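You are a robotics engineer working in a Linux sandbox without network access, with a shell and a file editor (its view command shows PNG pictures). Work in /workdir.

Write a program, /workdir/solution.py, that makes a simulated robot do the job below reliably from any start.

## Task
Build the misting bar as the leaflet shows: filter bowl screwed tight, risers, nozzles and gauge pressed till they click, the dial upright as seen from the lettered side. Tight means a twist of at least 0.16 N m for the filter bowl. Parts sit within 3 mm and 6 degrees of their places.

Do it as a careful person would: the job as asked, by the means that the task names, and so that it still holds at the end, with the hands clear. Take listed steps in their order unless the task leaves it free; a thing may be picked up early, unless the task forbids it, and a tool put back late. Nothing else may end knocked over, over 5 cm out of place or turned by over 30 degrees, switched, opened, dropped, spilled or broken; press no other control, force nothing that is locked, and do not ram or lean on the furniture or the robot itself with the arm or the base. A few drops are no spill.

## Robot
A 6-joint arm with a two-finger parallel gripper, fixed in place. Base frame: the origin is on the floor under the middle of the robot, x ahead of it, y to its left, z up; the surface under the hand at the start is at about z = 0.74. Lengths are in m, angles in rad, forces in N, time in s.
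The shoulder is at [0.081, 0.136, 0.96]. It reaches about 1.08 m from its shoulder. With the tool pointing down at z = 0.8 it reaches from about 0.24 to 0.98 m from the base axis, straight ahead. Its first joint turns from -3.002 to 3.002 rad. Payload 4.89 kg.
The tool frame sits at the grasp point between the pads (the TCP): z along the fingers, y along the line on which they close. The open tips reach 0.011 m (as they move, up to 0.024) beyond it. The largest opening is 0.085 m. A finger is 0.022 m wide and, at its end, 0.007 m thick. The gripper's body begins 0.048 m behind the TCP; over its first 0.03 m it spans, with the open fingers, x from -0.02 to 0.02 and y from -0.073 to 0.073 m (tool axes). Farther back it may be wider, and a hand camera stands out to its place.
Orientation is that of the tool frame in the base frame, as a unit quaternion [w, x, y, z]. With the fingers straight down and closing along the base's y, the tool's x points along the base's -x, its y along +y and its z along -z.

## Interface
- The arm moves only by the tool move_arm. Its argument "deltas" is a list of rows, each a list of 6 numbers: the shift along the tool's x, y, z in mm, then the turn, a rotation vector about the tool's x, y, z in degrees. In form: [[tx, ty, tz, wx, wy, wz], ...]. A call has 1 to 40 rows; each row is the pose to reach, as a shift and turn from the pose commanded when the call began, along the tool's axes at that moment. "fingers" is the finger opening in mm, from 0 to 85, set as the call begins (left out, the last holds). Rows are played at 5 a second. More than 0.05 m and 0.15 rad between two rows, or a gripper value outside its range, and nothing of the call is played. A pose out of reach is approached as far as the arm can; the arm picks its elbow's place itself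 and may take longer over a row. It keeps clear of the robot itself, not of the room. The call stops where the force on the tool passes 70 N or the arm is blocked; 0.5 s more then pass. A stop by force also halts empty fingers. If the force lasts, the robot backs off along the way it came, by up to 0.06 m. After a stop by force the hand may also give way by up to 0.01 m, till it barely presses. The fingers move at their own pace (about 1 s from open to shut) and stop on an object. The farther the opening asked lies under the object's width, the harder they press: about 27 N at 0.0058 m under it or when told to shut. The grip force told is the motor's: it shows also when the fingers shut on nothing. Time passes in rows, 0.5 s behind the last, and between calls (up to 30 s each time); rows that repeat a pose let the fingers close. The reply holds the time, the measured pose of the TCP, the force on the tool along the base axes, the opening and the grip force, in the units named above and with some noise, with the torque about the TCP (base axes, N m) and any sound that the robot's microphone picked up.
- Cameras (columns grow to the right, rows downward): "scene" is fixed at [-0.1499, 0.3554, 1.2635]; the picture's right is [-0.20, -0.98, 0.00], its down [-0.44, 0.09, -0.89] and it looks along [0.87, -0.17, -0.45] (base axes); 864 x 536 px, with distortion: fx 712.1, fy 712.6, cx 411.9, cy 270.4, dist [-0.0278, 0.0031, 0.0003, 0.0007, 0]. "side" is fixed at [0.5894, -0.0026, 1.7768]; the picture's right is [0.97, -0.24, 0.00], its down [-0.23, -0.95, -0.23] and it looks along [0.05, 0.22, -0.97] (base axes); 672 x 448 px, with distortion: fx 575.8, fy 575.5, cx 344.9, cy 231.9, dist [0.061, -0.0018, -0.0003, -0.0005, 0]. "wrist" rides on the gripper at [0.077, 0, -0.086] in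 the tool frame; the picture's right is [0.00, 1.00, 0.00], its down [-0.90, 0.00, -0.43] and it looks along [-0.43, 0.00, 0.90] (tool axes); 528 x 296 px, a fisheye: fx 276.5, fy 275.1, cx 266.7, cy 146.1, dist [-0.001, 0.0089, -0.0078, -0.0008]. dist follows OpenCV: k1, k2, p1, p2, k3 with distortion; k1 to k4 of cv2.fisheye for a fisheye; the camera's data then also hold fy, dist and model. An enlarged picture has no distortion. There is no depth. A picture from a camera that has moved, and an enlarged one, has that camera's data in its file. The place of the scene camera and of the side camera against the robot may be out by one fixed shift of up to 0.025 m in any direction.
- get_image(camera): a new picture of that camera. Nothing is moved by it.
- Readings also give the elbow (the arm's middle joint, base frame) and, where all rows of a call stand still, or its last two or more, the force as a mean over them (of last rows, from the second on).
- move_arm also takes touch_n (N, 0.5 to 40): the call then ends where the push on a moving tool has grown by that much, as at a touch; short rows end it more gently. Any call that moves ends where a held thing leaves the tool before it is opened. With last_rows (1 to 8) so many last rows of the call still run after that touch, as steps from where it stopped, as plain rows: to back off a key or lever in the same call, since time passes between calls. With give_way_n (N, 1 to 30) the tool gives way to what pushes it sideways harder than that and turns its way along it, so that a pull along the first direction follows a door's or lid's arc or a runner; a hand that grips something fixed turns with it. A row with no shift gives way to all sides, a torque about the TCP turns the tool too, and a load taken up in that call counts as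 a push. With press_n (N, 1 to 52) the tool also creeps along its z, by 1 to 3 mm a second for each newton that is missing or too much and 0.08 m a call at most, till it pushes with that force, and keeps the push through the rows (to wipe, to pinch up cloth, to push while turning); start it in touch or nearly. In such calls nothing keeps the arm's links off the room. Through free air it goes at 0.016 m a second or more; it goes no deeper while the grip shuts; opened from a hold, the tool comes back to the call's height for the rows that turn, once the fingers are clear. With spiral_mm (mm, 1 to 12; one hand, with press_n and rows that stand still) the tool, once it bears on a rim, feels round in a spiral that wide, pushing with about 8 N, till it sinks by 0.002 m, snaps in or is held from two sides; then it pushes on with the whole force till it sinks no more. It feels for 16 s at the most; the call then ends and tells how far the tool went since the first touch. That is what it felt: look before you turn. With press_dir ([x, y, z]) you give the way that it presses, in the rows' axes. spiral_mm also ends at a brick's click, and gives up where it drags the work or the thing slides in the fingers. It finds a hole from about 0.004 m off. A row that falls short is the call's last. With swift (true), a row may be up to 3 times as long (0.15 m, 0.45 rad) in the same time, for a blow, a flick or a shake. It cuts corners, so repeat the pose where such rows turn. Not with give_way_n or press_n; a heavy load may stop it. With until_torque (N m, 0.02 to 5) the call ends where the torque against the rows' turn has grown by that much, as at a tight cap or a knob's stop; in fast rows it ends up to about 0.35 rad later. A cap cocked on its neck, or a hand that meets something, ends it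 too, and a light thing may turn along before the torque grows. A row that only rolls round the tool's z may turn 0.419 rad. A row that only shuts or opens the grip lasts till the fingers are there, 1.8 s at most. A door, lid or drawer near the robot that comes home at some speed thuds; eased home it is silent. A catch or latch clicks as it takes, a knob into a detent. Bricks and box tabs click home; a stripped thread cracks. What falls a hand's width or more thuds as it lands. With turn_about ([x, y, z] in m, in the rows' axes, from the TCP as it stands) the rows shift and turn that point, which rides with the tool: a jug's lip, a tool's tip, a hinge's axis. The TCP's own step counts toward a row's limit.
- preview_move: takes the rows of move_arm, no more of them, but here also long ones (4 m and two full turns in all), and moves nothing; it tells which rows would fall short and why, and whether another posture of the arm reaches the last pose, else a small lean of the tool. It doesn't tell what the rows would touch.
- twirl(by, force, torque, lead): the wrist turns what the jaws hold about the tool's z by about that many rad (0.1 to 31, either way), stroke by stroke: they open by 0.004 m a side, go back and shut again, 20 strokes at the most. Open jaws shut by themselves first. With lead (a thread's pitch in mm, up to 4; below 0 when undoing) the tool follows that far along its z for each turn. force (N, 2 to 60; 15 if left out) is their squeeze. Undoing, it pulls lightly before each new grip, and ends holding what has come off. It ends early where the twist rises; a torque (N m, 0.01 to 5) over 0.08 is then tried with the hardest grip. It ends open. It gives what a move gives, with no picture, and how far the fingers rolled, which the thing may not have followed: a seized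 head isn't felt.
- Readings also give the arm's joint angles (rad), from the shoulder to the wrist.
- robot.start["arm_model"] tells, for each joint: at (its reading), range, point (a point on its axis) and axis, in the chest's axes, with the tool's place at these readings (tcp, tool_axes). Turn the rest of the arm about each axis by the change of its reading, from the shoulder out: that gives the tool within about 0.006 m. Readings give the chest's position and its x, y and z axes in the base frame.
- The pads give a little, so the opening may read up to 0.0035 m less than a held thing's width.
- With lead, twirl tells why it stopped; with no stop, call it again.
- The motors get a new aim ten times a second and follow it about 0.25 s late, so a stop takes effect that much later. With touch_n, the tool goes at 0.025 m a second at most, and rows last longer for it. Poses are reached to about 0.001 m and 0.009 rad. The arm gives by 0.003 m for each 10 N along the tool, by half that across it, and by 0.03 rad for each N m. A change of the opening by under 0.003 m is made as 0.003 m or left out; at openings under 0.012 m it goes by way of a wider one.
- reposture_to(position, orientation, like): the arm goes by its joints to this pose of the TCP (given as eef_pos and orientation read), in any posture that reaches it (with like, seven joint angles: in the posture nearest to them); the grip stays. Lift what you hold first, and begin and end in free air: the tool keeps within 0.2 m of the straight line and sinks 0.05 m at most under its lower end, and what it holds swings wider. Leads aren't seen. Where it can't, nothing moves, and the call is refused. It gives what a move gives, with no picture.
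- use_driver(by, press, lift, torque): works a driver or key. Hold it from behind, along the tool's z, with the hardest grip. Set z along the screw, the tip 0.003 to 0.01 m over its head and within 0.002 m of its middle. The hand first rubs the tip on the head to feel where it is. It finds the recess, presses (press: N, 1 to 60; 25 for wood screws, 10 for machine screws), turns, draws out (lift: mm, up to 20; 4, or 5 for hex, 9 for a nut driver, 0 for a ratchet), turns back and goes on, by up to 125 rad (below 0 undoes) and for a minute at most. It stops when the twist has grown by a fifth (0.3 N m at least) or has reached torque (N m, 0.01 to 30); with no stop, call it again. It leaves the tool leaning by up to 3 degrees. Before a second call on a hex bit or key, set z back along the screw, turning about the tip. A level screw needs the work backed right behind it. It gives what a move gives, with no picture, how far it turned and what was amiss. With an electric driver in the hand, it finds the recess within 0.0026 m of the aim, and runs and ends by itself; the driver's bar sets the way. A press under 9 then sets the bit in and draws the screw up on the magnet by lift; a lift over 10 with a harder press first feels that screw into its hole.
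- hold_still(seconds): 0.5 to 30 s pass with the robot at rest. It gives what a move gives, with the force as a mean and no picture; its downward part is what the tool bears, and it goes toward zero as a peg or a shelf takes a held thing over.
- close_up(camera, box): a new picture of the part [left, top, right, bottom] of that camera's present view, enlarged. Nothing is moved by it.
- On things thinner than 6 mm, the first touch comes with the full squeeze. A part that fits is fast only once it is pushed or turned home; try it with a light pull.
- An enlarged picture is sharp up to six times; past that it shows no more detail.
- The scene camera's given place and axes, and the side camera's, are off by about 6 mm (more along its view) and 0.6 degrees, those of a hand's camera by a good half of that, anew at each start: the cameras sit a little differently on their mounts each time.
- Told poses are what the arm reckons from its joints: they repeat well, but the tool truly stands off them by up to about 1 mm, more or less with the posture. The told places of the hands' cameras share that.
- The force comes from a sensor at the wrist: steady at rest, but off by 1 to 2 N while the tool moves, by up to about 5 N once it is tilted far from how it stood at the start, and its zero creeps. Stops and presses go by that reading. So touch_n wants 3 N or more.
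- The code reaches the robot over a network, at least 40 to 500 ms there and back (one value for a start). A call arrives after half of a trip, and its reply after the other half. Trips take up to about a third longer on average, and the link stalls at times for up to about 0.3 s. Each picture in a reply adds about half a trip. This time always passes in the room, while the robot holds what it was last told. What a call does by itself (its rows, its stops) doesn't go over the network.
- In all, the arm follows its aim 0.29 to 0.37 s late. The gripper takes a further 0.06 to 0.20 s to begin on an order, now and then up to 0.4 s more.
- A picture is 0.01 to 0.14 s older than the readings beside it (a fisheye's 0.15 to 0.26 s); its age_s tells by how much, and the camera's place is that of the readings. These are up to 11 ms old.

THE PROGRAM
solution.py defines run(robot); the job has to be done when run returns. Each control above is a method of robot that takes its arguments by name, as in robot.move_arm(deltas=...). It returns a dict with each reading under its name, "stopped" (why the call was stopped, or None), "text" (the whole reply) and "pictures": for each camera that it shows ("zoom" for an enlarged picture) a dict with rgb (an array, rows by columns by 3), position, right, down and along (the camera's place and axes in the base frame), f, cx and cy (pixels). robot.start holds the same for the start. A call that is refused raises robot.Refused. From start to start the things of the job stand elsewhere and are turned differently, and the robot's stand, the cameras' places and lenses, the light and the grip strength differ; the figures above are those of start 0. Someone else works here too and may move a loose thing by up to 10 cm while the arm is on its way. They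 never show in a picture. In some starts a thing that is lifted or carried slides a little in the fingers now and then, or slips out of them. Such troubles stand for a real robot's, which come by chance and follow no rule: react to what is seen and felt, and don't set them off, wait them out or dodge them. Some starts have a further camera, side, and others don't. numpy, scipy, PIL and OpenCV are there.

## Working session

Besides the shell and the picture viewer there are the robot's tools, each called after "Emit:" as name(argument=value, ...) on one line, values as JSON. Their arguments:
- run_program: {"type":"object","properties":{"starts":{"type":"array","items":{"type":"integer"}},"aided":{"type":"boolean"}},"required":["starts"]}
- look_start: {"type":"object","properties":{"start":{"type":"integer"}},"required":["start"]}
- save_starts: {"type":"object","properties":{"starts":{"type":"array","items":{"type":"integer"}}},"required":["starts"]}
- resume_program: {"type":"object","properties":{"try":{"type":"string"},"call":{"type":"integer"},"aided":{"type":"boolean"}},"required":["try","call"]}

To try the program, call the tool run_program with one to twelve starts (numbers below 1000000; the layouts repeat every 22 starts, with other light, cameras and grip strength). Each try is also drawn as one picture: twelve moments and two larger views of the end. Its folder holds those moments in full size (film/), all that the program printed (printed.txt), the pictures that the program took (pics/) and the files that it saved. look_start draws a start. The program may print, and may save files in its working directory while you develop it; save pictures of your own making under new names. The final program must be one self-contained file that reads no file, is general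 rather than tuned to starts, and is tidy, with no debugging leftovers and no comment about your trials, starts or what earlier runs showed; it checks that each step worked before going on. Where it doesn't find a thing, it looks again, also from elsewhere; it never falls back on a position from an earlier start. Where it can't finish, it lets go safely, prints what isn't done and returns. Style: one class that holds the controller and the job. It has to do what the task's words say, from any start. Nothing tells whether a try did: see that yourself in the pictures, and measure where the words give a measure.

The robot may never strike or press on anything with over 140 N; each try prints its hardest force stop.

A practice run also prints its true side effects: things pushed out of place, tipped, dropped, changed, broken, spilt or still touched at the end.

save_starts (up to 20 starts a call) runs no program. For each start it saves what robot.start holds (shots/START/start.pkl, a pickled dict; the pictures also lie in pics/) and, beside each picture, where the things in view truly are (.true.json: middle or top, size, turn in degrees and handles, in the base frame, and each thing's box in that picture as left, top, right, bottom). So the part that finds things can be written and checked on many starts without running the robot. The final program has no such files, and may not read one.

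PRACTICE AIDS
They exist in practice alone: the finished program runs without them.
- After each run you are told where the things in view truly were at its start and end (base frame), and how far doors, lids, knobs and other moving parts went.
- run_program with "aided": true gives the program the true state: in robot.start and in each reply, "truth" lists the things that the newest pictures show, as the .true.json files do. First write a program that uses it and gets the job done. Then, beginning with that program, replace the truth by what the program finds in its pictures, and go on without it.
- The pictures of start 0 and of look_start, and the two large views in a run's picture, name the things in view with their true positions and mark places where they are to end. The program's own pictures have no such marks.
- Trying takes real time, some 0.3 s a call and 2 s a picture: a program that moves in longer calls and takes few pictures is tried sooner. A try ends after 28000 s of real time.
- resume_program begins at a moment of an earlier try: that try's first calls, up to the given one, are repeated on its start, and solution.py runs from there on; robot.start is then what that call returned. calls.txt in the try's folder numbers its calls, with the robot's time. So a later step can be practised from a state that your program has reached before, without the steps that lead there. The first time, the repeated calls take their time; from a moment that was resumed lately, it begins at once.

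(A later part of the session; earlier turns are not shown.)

```bash
cd /workdir; ls; ls runs | tail -30; md5sum solution.py; grep -n "    def " core.py | head -150
```

```text
__pycache__
base.py
common.py
core.py
core_v1.py
core_v2.py
core_v3.py
core_v4.py
core_v5.py
core_v6.py
core_v7.py
core_v8.py
data.py
dev.py
devlog.py
e1.py
e2.py
e3.py
ed.py
edit1.py
edit2.py
kin.py
lg.sh
mk.sh
mont.py
new_tail.py
pics
reg.pkl
runs
shots
show.sh
sm.sh
solution.py
start0
t_a.py
t_b.py
t_bias.py
t_block.py
t_cal.py
t_col.py
t_col2.py
t_det.py
t_drop.py
t_find.py
t_grip.py
t_grip2.py
t_noz.py
t_plan.py
t_prof.py
t_q.py
t_reg.py
t_reg2.py
t_roll.py
t_seat.py
t_study.py
t_v.py
vis0.py
030_start310
030_start311
030_start312
034_start307
035_start307
036_start307
037_start307
038_start307
039_start307
042_start1399
043_start1047
043_start1201
043_start1275
043_start1311
043_start1341
043_start1385
043_start1627
043_start993
044_start2000
044_start2001
044_start2002
044_start2003
044_start2004
044_start2005
044_start2006
044_start2007
044_start2008
044_start2009
044_start2010
044_start2011
a7ef43a8f3eb14a36bf5329f8095ecf7  solution.py
157:    def __init__(self, robot):
176:    def links(q):
180:        def lean(angle):
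195:    def joints(p, R):
213:    def tip(width):
219:    def hand_spheres(self, width):
232:    def solids(self, points, skip=(), reach=0.002):
253:    def gap_to(thing, points):
267:    def room(self, points):
279:    def clearance(self, q, width, skip=(), reach=0.03, laden=False):
303:    def postures(self, p, R):
310:    def least_lift(pan):
316:    def call(self, control, **arguments):
322:    def note(self, reply):
333:    def play(self, p, R, **options):
354:    def blend(p0, R0, p1, R1, share):
358:    def line(self, p, R, step):
364:    def follow(self, path, **options):
376:    def between(stops):
382:    def raised(self, q, rise):
393:    def routes(self, start, goal):
406:    def travel(self, goal, width):
411:        def worth(gap):
437:    def develop(self, shot, wood=None):
465:    def mask_hand(self, picture):
476:    def camera(self, picture, mount=None):
481:    def project(self, picture, points, mount=None):
487:    def rays(self, picture, pixels):
492:    def lookup(self, picture, points, layer):
501:    def blobs(picture, paint):
512:    def depth_in(part, points):
520:    def samples(part, eye):
529:        def add(height, radius, angle, sweep=0.0, climb=0.0, flare=0.0, colour=0):
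549:    def sketch(self, parts, picture):
571:    def read(layer, pixels, how=cv2.INTER_LINEAR):
574:    def align(self, picture, sketch, slack):
591:    def edges(self, picture, sketch, shift, reach):
607:    def fit(self, parts, pictures, spread, slack, frame=np.eye(3), mount_spread=(), pivot=None):
617:        def moved(points, change):
648:    def suits(self, parts, pictures, slack):
654:    def photo(self, target, radius):
668:    def viewpoint(self, target, distance, direction, roll=None):
682:    def sidestep(self, distance, width):
691:    def bench(self, x, y, z=0.0):
695:    def spot_manifold(self, picture):
722:    def flatten(self, picture, layer, height, cell=CELL):
730:    def place_manifold(self, origin, axes):
742:    def register(self, pictures, slack, mount_spread=(), lift=MM):
751:    def find_racks(self, pictures):
776:    def sightings(self, pictures, paint, form):
802:    def recognise(self, name, point, height, pictures):
806:        def best_of(trials):
827:    def credit(self, part):
837:    def plausible(self, part):
840:    def promise(self, part):
844:    def find_parts(self, names, pictures):
862:    def on_map(self, layer, points):
867:    def hidden(self, pictures, heights):
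885:    def find_clutter(self, pictures):
892:    def map_obstacles(self, pictures):
916:    def unfold(self):
929:    def fixed_views(self):
939:    def find_manifold(self):
954:    def sweep(self):
960:    def survey(self):
979:    def remeasure(self):
994:    def forget(self, part):
1001:    def without(self, part, *stand_ins):
1009:    def loose(self, name):
1012:    def take_stock(self, pictures):
1024:    def locate(self, name):
1039:    def laid_flat(self, part, pictures):
1050:    def study(self, part, first=None):
1073:    def grasps(self, form):
1096:    def faces_lens(axis):
1100:    def poses(self, grasps, foot, axis):
1111:    def uprightness(R):
1115:    def ease(self, p, R, part, opening, rise, placed=True):
1135:    def rests(self, part):
1153:    def leaning(self, rest, pitch):
1160:    def choose(self, part, goal, least=-np.inf, lift=MM):
1182:    def plan(self, part, goal):
1202:    def go(self, p, R, width):
1209:    def shift(self, offset, step=0.015, **options):
1212:    def wait(self, rows=1, **options):
1215:    def over(self, p, R):
1221:    def rise(self):
1225:    def zero_load(self):
1228:    def unload(self):
1235:    def clasp(self, part, p, R, opening):
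1245:    def close(self, part, opening):
1254:    def take_up(self, part, seen):
1261:    def lift(self):
1269:    def release(self):
1276:    def way_out(self, part):
1292:    def roll_free(self, part):
1317:    def clear_around(self, part):
1327:    def pick(self, part, goal, clearing=True):
1351:    def hemmed_in(self, part):
1356:    def grip_photo(self):
1362:    def fit_grip(self, pictures):
1371:        def merit(trial):
1392:    def check_grip(self, free=True):
1411:    def bring(self, goal, height, lift=MM):
1425:    def lower(self, goal, height, step, **options):
1430:    def lay_down(self, rest):
1436:    def press(self, force, rows=8, **options):
1439:    def insert(self, goal, stop):
1460:    def swivel(self, part, angle, step=0.14, **options):
1465:    def grip_to_turn(self, part, angle, opening):
1484:    def push(self, part):
1504:    def dial_error(self, picture, gauge):
1519:    def set_dial(self, gauge, goal):
1541:    def tighten(self, bowl, goal):
1577:    def twist(self, part):
1581:    def captive(self):
1595:    def upright_on(part, goal):
1600:    def secure(self, part, goal):
1635:    def install(self, goal):
1671:    def back_off(self, goal):
1681:    def set_aside(self):
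1693:    def undone(self, goals):
1698:    def build(self):
1711:    def work(self):
```

```bash
cd /workdir; cat runs/044_start2006/printed.txt; ls runs/044_start2006; wc -l runs/044_start2006/calls.txt
```

```text
gauge: it does not go in
gauge: it is not where it was
gauge: it is nowhere to be seen
gauge: it is nowhere to be seen
gauge: it is nowhere to be seen
gauge: it is nowhere to be seen
gauge: it is nowhere to be seen
gauge: it is nowhere to be seen
gauge: it is not where it was
gauge: it is nowhere to be seen
gauge: it is nowhere to be seen
gauge: it is nowhere to be seen
gauge: it is nowhere to be seen
gauge: it is nowhere to be seen
gauge: it is nowhere to be seen
gauge: it is nowhere to be seen
gauge: it is nowhere to be seen
gauge: it is nowhere to be seen
gauge: it is not where it was
gauge: it is nowhere to be seen
gauge: it is nowhere to be seen
gauge: it is nowhere to be seen
gauge: it is nowhere to be seen
gauge: it is nowhere to be seen
Not fitted: gauge, red riser, yellow riser, blue riser, green riser, strainer, strainer, strainer, strainer, red nozzle, yellow nozzle, blue nozzle, green nozzle.
calls.txt
film
film.png
pics
printed.txt
solution.py
718 runs/044_start2006/calls.txt
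```

```bash
cd /workdir; sed -n 1,330p core.py
```

```text
"""Builds the misting bar of the leaflet with one arm and its hand camera."""
from contextlib import contextmanager
from itertools import product
from types import SimpleNamespace as Record

import cv2
import numpy as np
from scipy import ndimage, stats
from scipy.spatial.transform import Rotation

MM = 0.001
UP = np.array([0.0, 0.0, 1.0])
TABLE_Z = 0.74

# The arm and the hand.
SHOULDER = np.array([0.06, 0.0, 0.96])
UPPER_ARM, FOREARM, WRIST_1, WRIST_2, HAND = 0.425, 0.392, 0.134, 0.100, 0.2421
JOINT_LOW = np.array([-1.85, -0.3, 0.30, -1.0, 0.42, -2.9])
JOINT_HIGH = np.array([2.0, 1.70, 2.50, 4.0, 2.50, 2.9])
LENS = np.array([0.077, 0.0, -0.086])
LENS_AXES = np.array([[0.0, 1.0, 0.0], [-0.9026, 0.0, -0.4304], [-0.4304, 0.0, 0.9026]])
OPEN = 0.085

# Colour classes of pixels, as bits.
WOOD, LIGHT, GREY, DARK, DIM, RED, GREEN, BLUE, YELLOW, ORANGE, FADED = (1 << bit for bit in range(11))
NEUTRAL = LIGHT | GREY | DARK
COLOURS = {"blue": BLUE, "red": RED, "green": GREEN, "yellow": YELLOW}
KIT = ([f"{colour} {kind}" for kind in ("riser", "nozzle") for colour in COLOURS]
       + ["cartridge", "gauge", "bowl"] + 4 * ["strainer"])


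def shape(profile, keys=(), grips=(0,), entry=0.0, clicks=False):
    """A solid of revolution, in mm.

    profile: rows of height, radius and the colours of the band that ends there.
    keys: colours by which it is spotted, each with the height of that patch's middle.
    grips: the heights at which it may be held, the best first. entry: how far it slides onto its seat.
    """
    h, r, paint = np.array(profile, float).T
    stack = np.array([h[:-1], h[1:], np.maximum(r[:-1], r[1:])])[:, np.diff(h) > 0] * MM
    starts = np.flatnonzero(np.diff(stack[2], prepend=0))
    bands = np.array([stack[0, starts], np.r_[stack[0, starts[1:]], stack[1, -1]], stack[2, starts]])
    return Record(h=h * MM, r=r * MM, paint=paint.astype(int), length=h.max() * MM, radius=r.max() * MM, bands=bands,
                  keys=keys, grips=np.array(grips) * MM, girth=2 * np.interp(grips[0], h, r) * MM, entry=entry * MM,
                  clicks=clicks)


def riser(length, colour):
    return shape([(0, 0, 0), (0, 2.7, colour), (2, 4, colour), (14, 4, colour), (14, 7, colour), (length, 7, colour),
                  (length, 4.5, colour), (length, 0, 0)], [(colour, length / 2 + 7)],
                 [length - 14, length / 2 + 7, 26], 14, True)


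def nozzle(colour):
    return shape([(0, 0, 0), (0, 9.3, colour | DARK), (0, 10.8, colour), (22.8, 10.8, colour), (27.6, 4, colour),
                  (27.6, 3.3, 0), (30.2, 3.3, YELLOW | DIM), (30.2, 0, YELLOW | DIM)], [(colour, 12)], [12], 20, True)


SHAPES = {
    "cartridge": shape([(0, 0, 0), (0, 7, NEUTRAL), (0, 12, NEUTRAL), (6, 12, ORANGE), (20, 12, GREY | DIM),
                        (26, 12, ORANGE), (40, 12, GREY | DIM), (46, 12, ORANGE), (46, 7, NEUTRAL), (46, 0, NEUTRAL)],
                       [(ORANGE, 23), (NEUTRAL, 46)], [34], 14),
    "bowl": shape([(0, 0, 0), (0, 22.3, NEUTRAL), (17, 22.3, DARK), (17, 20.5, DARK), (61, 20.5, LIGHT | GREY),
                   (66, 16, LIGHT | GREY), (66, 0, LIGHT | GREY)], [(NEUTRAL, 32), (DARK, 9)], [46], 56),
    "gauge": shape([(0, 0, 0), (0, 3, YELLOW | DIM), (1.5, 4, 0), (22, 4, YELLOW | DIM), (22, 20, DARK),
                    (41, 20, DARK), (42, 18.2, 0), (42, 0, LIGHT)], [(NEUTRAL, 31), (LIGHT, 42)], [32], 14, True),
    "strainer": shape([(0, 0, 0), (0, 2.4, NEUTRAL | DIM), (1, 3.2, 0), (15, 3.2, NEUTRAL | DIM | FADED),
                       (15, 6, LIGHT | GREY | FADED), (24, 6, LIGHT | GREY | FADED), (24, 0, LIGHT)],
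                      [(LIGHT, 21)], [19.5], 15),
    "blue riser": riser(99, BLUE), "red riser": riser(69, RED),
    "green riser": riser(114, GREEN), "yellow riser": riser(84, YELLOW),
    **{name + " nozzle": nozzle(colour) for name, colour in COLOURS.items()},
    "port": shape([(0, 0, 0), (0, 9.2, 0), (16, 9.2, YELLOW), (16, 0, YELLOW)]),
    "spigot": shape([(0, 0, 0), (0, 16.8, 0), (9, 16.8, DARK), (9, 4.9, DARK), (21, 4.9, DARK), (24, 3, DARK),
                     (24, 0, DARK)]),
}

# The manifold in its own frame: x runs to the spigot, the lettered side faces -y.
PORTS = np.array([-152.5, -97.5, -42.5, 12.5, 70.5]) * MM
SPIGOT, BAR_TOP = 134.5 * MM, 36 * MM
BODY = np.array([[(-182.5, -45, 0), (167.5, 45, 8)], [(-176.5, -21, 0), (161.5, 21, 36)],
                 [(160, -6, 17), (182.5, 6, 29)]]) * MM
RACKS, RACK_TOP, STEM = [(252, 40), (180, 40)], 23 * MM, 14 * MM

# The map of the bench, in the frame that the manifold had when it was first measured.
MAP_CORNER, MAP_SIZE, CELL = np.array([-0.66, -0.45]), np.array([1.2, 0.9]), 3 * MM
MAP_X, MAP_Y = (corner + CELL * np.arange(round(side / CELL)) for corner, side in zip(MAP_CORNER, MAP_SIZE))
CLUTTER_TOP, LEAFLET_SLOPE = 0.3, 1.9

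# Views of the survey: the spot looked at, the lean of the line of sight, and the roll of the wrist.
SURVEY = [((0.0, 0.0), (0.0, -0.5), 0.0), ((0.22, 0.05), (0.1, 0.1), 1.5), ((0.22, -0.05), (-0.6, 0.1), 1.5),
          ((0.2, 0.0), (-0.1, -0.7), 0.0), ((0.0, -0.1), (0.0, 0.4), -1.5), ((0.0, 0.05), (-0.1, 0.0), -1.5),
          ((-0.1, -0.05), (0.6, -0.1), 0.0), ((-0.3, 0.0), (0.1, -0.7), 1.5), ((-0.3, 0.1), (0.0, 0.0), 1.5),
          ((-0.3, -0.1), (0.0, 0.4), 0.0), ((-0.25, -0.05), (-0.6, 0.0), 0.0)]

# The leaflet's steps, each with its parts, their places along the manifold and their heights over it.
RISERS = sorted((SHAPES[f"{colour} riser"].length + 2 * MM, colour, x) for colour, x in zip(COLOURS, PORTS))
STEPS = [[("cartridge", SPIGOT, 10 * MM)], [("bowl", SPIGOT, 0.0)], [("gauge", PORTS[4], 2 * MM)],
         [(f"{colour} riser", x, 2 * MM) for _, colour, x in RISERS],
         [("strainer", x, top - 15 * MM) for top, _, x in RISERS],
         [(f"{colour} nozzle", x, top - 11 * MM) for top, colour, x in RISERS]]
NEEDLE = np.radians(225)
THREAD_DEPTH, THREAD_ANGLE, TIGHT = 6 * MM, 6 * np.pi, 0.2
HOVER, LIFT = 0.06, 0.035
AZIMUTHS = np.radians(np.arange(0, 360, 15))


def unit(v):
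    return v / np.linalg.norm(v, axis=-1, keepdims=True)


def dot(a, b):
    return np.sum(a * b, axis=-1)


def turn(rotation_vector):
    return Rotation.from_rotvec(rotation_vector).as_matrix()


def heading(angle):
    return np.stack([np.cos(angle), np.sin(angle), np.zeros_like(angle)], -1)


def across(axis):
    """Two unit vectors at right angles to the axis and to each other."""
    first = unit(np.cross(axis, UP if abs(axis[2]) < 0.9 else [1.0, 0.0, 0.0]))
    return first, np.cross(axis, first)


def piece(name, foot, axis=UP):
    """A part in a pose: its foot is the end that goes down when it is fitted."""
    return Record(name=name, shape=SHAPES[name], foot=foot, axis=axis, seated=False, score=0.0)


def middle(part):
    return part.foot + part.axis * part.shape.length / 2


def underside(part):
    """The height of the part's lowest point."""
    low, high, radius = part.shape.bands
    rims = np.minimum(low * part.axis[2], high * part.axis[2]) - radius * np.hypot(*part.axis[:2])
    return part.foot[2] + rims.min()


def nearest(part, point):
    """The point of the part's axis that lies nearest to the given one."""
    return part.foot + part.axis * ((point - part.foot) @ part.axis)


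def outside(excess):
    """Signed distance to a box, from how far each coordinate lies beyond its faces."""
    return np.linalg.norm(np.maximum(excess, 0), axis=-1) + np.minimum(excess.max(axis=-1), 0)


class Assembler:
    def __init__(self, robot):
        self.robot = robot
        self.lens = robot.start["pictures"]["wrist"]
        self.mount = np.zeros(6)
        self.origin, self.axes = TABLE_Z * UP, np.eye(3)
        self.bar, self.disturbed, self.screwed = Record(origin=self.origin, axes=self.axes), False, 0.0
        self.steps = [[piece(name, self.bench(x, 0, BAR_TOP + z)) for name, x, z in step] for step in STEPS]
        self.table_end, self.table_front = 0.25, -0.2
        self.clutter, self.distances = None, None
        self.held, self.grip, self.clicked = None, None, False
        self.wood, self.tare = None, np.zeros(6)
        self.last_seen, self.empty_spots, self.stops, self.dead_ends = None, [], [], []
        self.body, self.fittings, self.racks, self.parts = [], [], [], []
        self.note(robot.start)
        self.aim = self.p, self.R

    # ---- kinematics ----

    @staticmethod
    def links(q):
        """Joint positions and the tool pose for rows of joint angles."""
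        out, left = heading(q[:, 0]), heading(q[:, 0] + np.pi / 2)

        def lean(angle):
            return np.sin(angle)[:, None] * out + np.cos(angle)[:, None] * UP

        pitch = q[:, 1] + q[:, 2] - q[:, 3]
        elbow = SHOULDER + UPPER_ARM * lean(q[:, 1])
        wrist0 = elbow + FOREARM * lean(q[:, 1] + q[:, 2])
        wrist1 = wrist0 + WRIST_1 * left
        ahead = lean(pitch + np.pi / 2)
        wrist2 = wrist1 + WRIST_2 * ahead
        z = np.cos(q[:, 4:5]) * left + np.sin(q[:, 4:5]) * lean(pitch + np.pi)
        x = -np.cos(q[:, 5:]) * ahead - np.sin(q[:, 5:]) * np.cross(z, ahead)
        return Record(left=left, ahead=ahead, elbow=elbow, wrist0=wrist0, wrist1=wrist1, wrist2=wrist2,
                      p=wrist2 + HAND * z, R=np.stack([x, np.cross(z, x), z], -1))

    @staticmethod
    def joints(p, R):
        """Joint angles for rows of tool poses; NaN where the arm cannot reach."""
        x, z = R[:, :, 0], R[:, :, 2]
        wrist = p - HAND * z - SHOULDER
        with np.errstate(invalid="ignore"):
            pan = np.arctan2(wrist[:, 1], wrist[:, 0]) - np.arcsin(WRIST_1 / np.hypot(wrist[:, 0], wrist[:, 1]))
            pan = (pan + np.pi) % (2 * np.pi) - np.pi
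            out, left = heading(pan), heading(pan + np.pi / 2)
            pitch = np.arctan2(-dot(z, out), -z[:, 2])
            ahead = np.cos(pitch)[:, None] * out - np.sin(pitch)[:, None] * UP
            wrist = wrist - WRIST_2 * ahead
            far, high = dot(wrist, out), wrist[:, 2]
            bend = np.arccos((far ** 2 + high ** 2 - UPPER_ARM ** 2 - FOREARM ** 2) / (2 * UPPER_ARM * FOREARM))
            lift = np.arctan2(far, high) - np.arctan2(FOREARM * np.sin(bend), UPPER_ARM + FOREARM * np.cos(bend))
            roll = np.arctan2(-dot(x, np.cross(z, ahead)), -dot(x, ahead))
            return np.stack([pan, lift, bend, lift + bend - pitch, np.arccos(dot(z, left)), roll], -1)

    @staticmethod
    def tip(width):
        """How far the fingertips reach beyond the TCP at this opening."""
        return 0.024 - 0.057 * (1 - np.cos(np.arcsin(width / 0.114 - 0.103)))

    # ---- collisions ----

    def hand_spheres(self, width):
        """The hand as rows of x, y, z and radius in the tool frame."""
        finger = [(x, y, 0, 0) for x in (-11, 0, 11) for y in (0, 7.5)] + [(x, 0, -6, 0) for x in (-11, 11)]
        finger += [(x, 4, z, 4) for x in (-7, 0, 7) for z in (-4, -12, -20, -29)]
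        finger += [(x, y, z, r) for x in (-6, 6) for y, z, r in ((9, -11, 5), (9, -20, 6), (9, -30, 6), (11, -42, 9),
                                                                 (21, -52, 10))]
        finger = np.array(finger) * MM + [0, width / 2, self.tip(width), 0]
        knuckle = np.array([0, 0.046 + 0.008 * np.sqrt(width / OPEN), -0.078, 0.018])
        side = np.vstack([finger, knuckle, (knuckle + finger[-1] * [0, 1, 1, 1.6]) / 2])
        body = np.array([(0, 0, -75, 30), (0, 0, -105, 43), (0, 0, -135, 43), (83, 0, -99, 26), (55, 0, -115, 18),
                         (-50, 0, -110, 27)]) * MM
        return np.vstack([side, side * [1, -1, 1, 1], body])

    def solids(self, points, skip=(), reach=0.002):
        """Distance from points to the manifold, the racks and the parts, up to the given reach."""
        flat = points.reshape(-1, 3)
        x, y, z = columns = np.ascontiguousarray(flat.T)
        gap = np.full(len(flat), reach)
        things = self.body + self.racks + [part for part in self.fittings + self.parts
                                           if not any(part is other for other in skip)]
        if not len(flat) or not things:
            return gap.reshape(points.shape[:-1])
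        centres, halves = np.array([(thing.middle, np.abs(thing.axes) @ thing.half) if hasattr(thing, "half") else (
            middle(thing), np.abs(thing.axis) * thing.shape.length / 2 + thing.shape.radius)
            for thing in things]).transpose(1, 0, 2)
        lows, highs = centres - halves - reach, centres + halves + reach
        for k in np.flatnonzero(np.all((lows < columns.max(axis=1)) & (highs > columns.min(axis=1)), axis=1)):
            thing, low, high = things[k], lows[k], highs[k]
            close = np.flatnonzero((z < high[2]) & (x > low[0]) & (x < high[0]) & (y > low[1]) & (y < high[1]))
            if len(close):
                gap[close] = np.minimum(gap[close], self.gap_to(thing, flat[close]))
        return gap.reshape(points.shape[:-1])

    @staticmethod
    def gap_to(thing, points):
        """Distance from points to a box, or to a part, which is taken as a stack of cylinders."""
        if hasattr(thing, "half"):
            return outside(np.abs((points - thing.middle) @ thing.axes) - thing.half)
        offset = points - thing.foot
        height = offset @ thing.axis
        aside = np.sqrt(np.maximum(dot(offset, offset) - height ** 2, 0))
        gap = np.inf
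        for low, high, radius in thing.shape.bands.T:
            beyond, beside = np.maximum(low - height, height - high), aside - radius
            gap = np.minimum(gap, np.where((beyond > 0) & (beside > 0), np.hypot(beyond, beside),
                                           np.maximum(beyond, beside)))
        return gap

    def room(self, points):
        """Distance from points to the wall at the table's end and to the other things that stand on the table."""
        local = (points - self.origin) @ self.axes
        gap = self.table_end - local[..., 0]
        if self.distances is None:
            return np.minimum(gap, local[..., 2] - CLUTTER_TOP + 0.02)
        index = (local - np.r_[MAP_CORNER, 0])[..., ::-1] / (2 * CELL)
        cell = np.clip(np.rint(index), 0, np.array(self.distances.shape) - 1).astype(int)
        beyond = np.linalg.norm(index - cell, axis=-1) * 2 * CELL
        mapped = self.distances[cell[..., 0], cell[..., 1], cell[..., 2]]
        return np.minimum(gap, np.where(beyond > 2 * CELL, np.hypot(mapped, beyond), mapped))

    def clearance(self, q, width, skip=(), reach=0.03, laden=False):
        """Least gap between the robot, with what it holds if laden, and its surroundings, for rows of joint angles.

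        The table's height is known so well that a gap to it counts for more than it measures.
        """
        gap = np.full(len(q), -1.0)
        valid = np.all(np.isfinite(q), axis=1)
        arm = self.links(q[valid])
        hand = self.hand_spheres(width)
        if laden:
            skin = self.samples(piece(self.held.name, self.grip.foot, self.grip.axis), LENS)[::3, :3]
            hand = np.vstack([hand, np.column_stack([skin, np.full(len(skin), MM)])])
        centres = [arm.elbow, arm.elbow + 0.14 * arm.left, (arm.elbow + arm.wrist0) / 2,
                   arm.wrist0 - 0.02 * arm.left, arm.wrist0 + 0.06 * arm.left, arm.wrist1 - 0.015 * arm.ahead,
                   arm.wrist2 - 0.015 * arm.R[:, :, 2], arm.wrist2 + 0.06 * arm.R[:, :, 2]]
        radii = np.r_[hand[:, 3], 0.085, 0.085, 0.06, 0.07, 0.06, 0.07, 0.07, 0.05]
        points = np.concatenate([arm.p[:, None] + hand[:, :3] @ arm.R.transpose(0, 2, 1), np.stack(centres, 1)], 1)
        gaps = np.minimum(self.room(points) - radii - 0.004, 2.5 * (points[..., 2] - TABLE_Z - radii))
        for group in (radii <= 0.01, radii > 0.01):
            near = self.solids(points[:, group], skip, reach + radii[group].max()) - radii[group]
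            gaps[:, group] = np.minimum(gaps[:, group], near)
        gap[valid] = np.minimum(gaps.min(axis=1), reach)
        return gap

    def postures(self, p, R):
        """Like joints, but also NaN outside the joint ranges that keep the arm off its own body."""
        q = self.joints(p, R)
        q[~np.all((q > JOINT_LOW) & (q < JOINT_HIGH), axis=1) | (q[:, 1] < self.least_lift(q[:, 0]))] = np.nan
        return q

    @staticmethod
    def least_lift(pan):
        """How far back the upper arm may lean, at this angle of the first joint, without meeting the body."""
        return 0.4 * pan - 0.7

    # ---- moving ----

    def call(self, control, **arguments):
        try:
            return getattr(self.robot, control)(**arguments)
        except self.robot.Refused as refusal:
            raise RuntimeError(f"the robot refused: {refusal}") from refusal

    def note(self, reply):
        self.p = np.array(reply["eef_pos"], float)
        self.R = Rotation.from_quat(np.roll(reply["orientation"], -1)).as_matrix()
        self.q = np.delete(reply["joint angles"], 2)
        self.width = float(np.clip(reply["gripper_width"], 0, OPEN))
        self.load = np.r_[reply["force"], reply["torque"]] - self.tare
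        self.clicked |= "snap" in str(reply.get("heard")) or "click" in str(reply.get("heard"))
        if self.held:
            self.held.foot, self.held.axis = self.p + self.R @ self.grip.foot, self.R @ self.grip.axis
```

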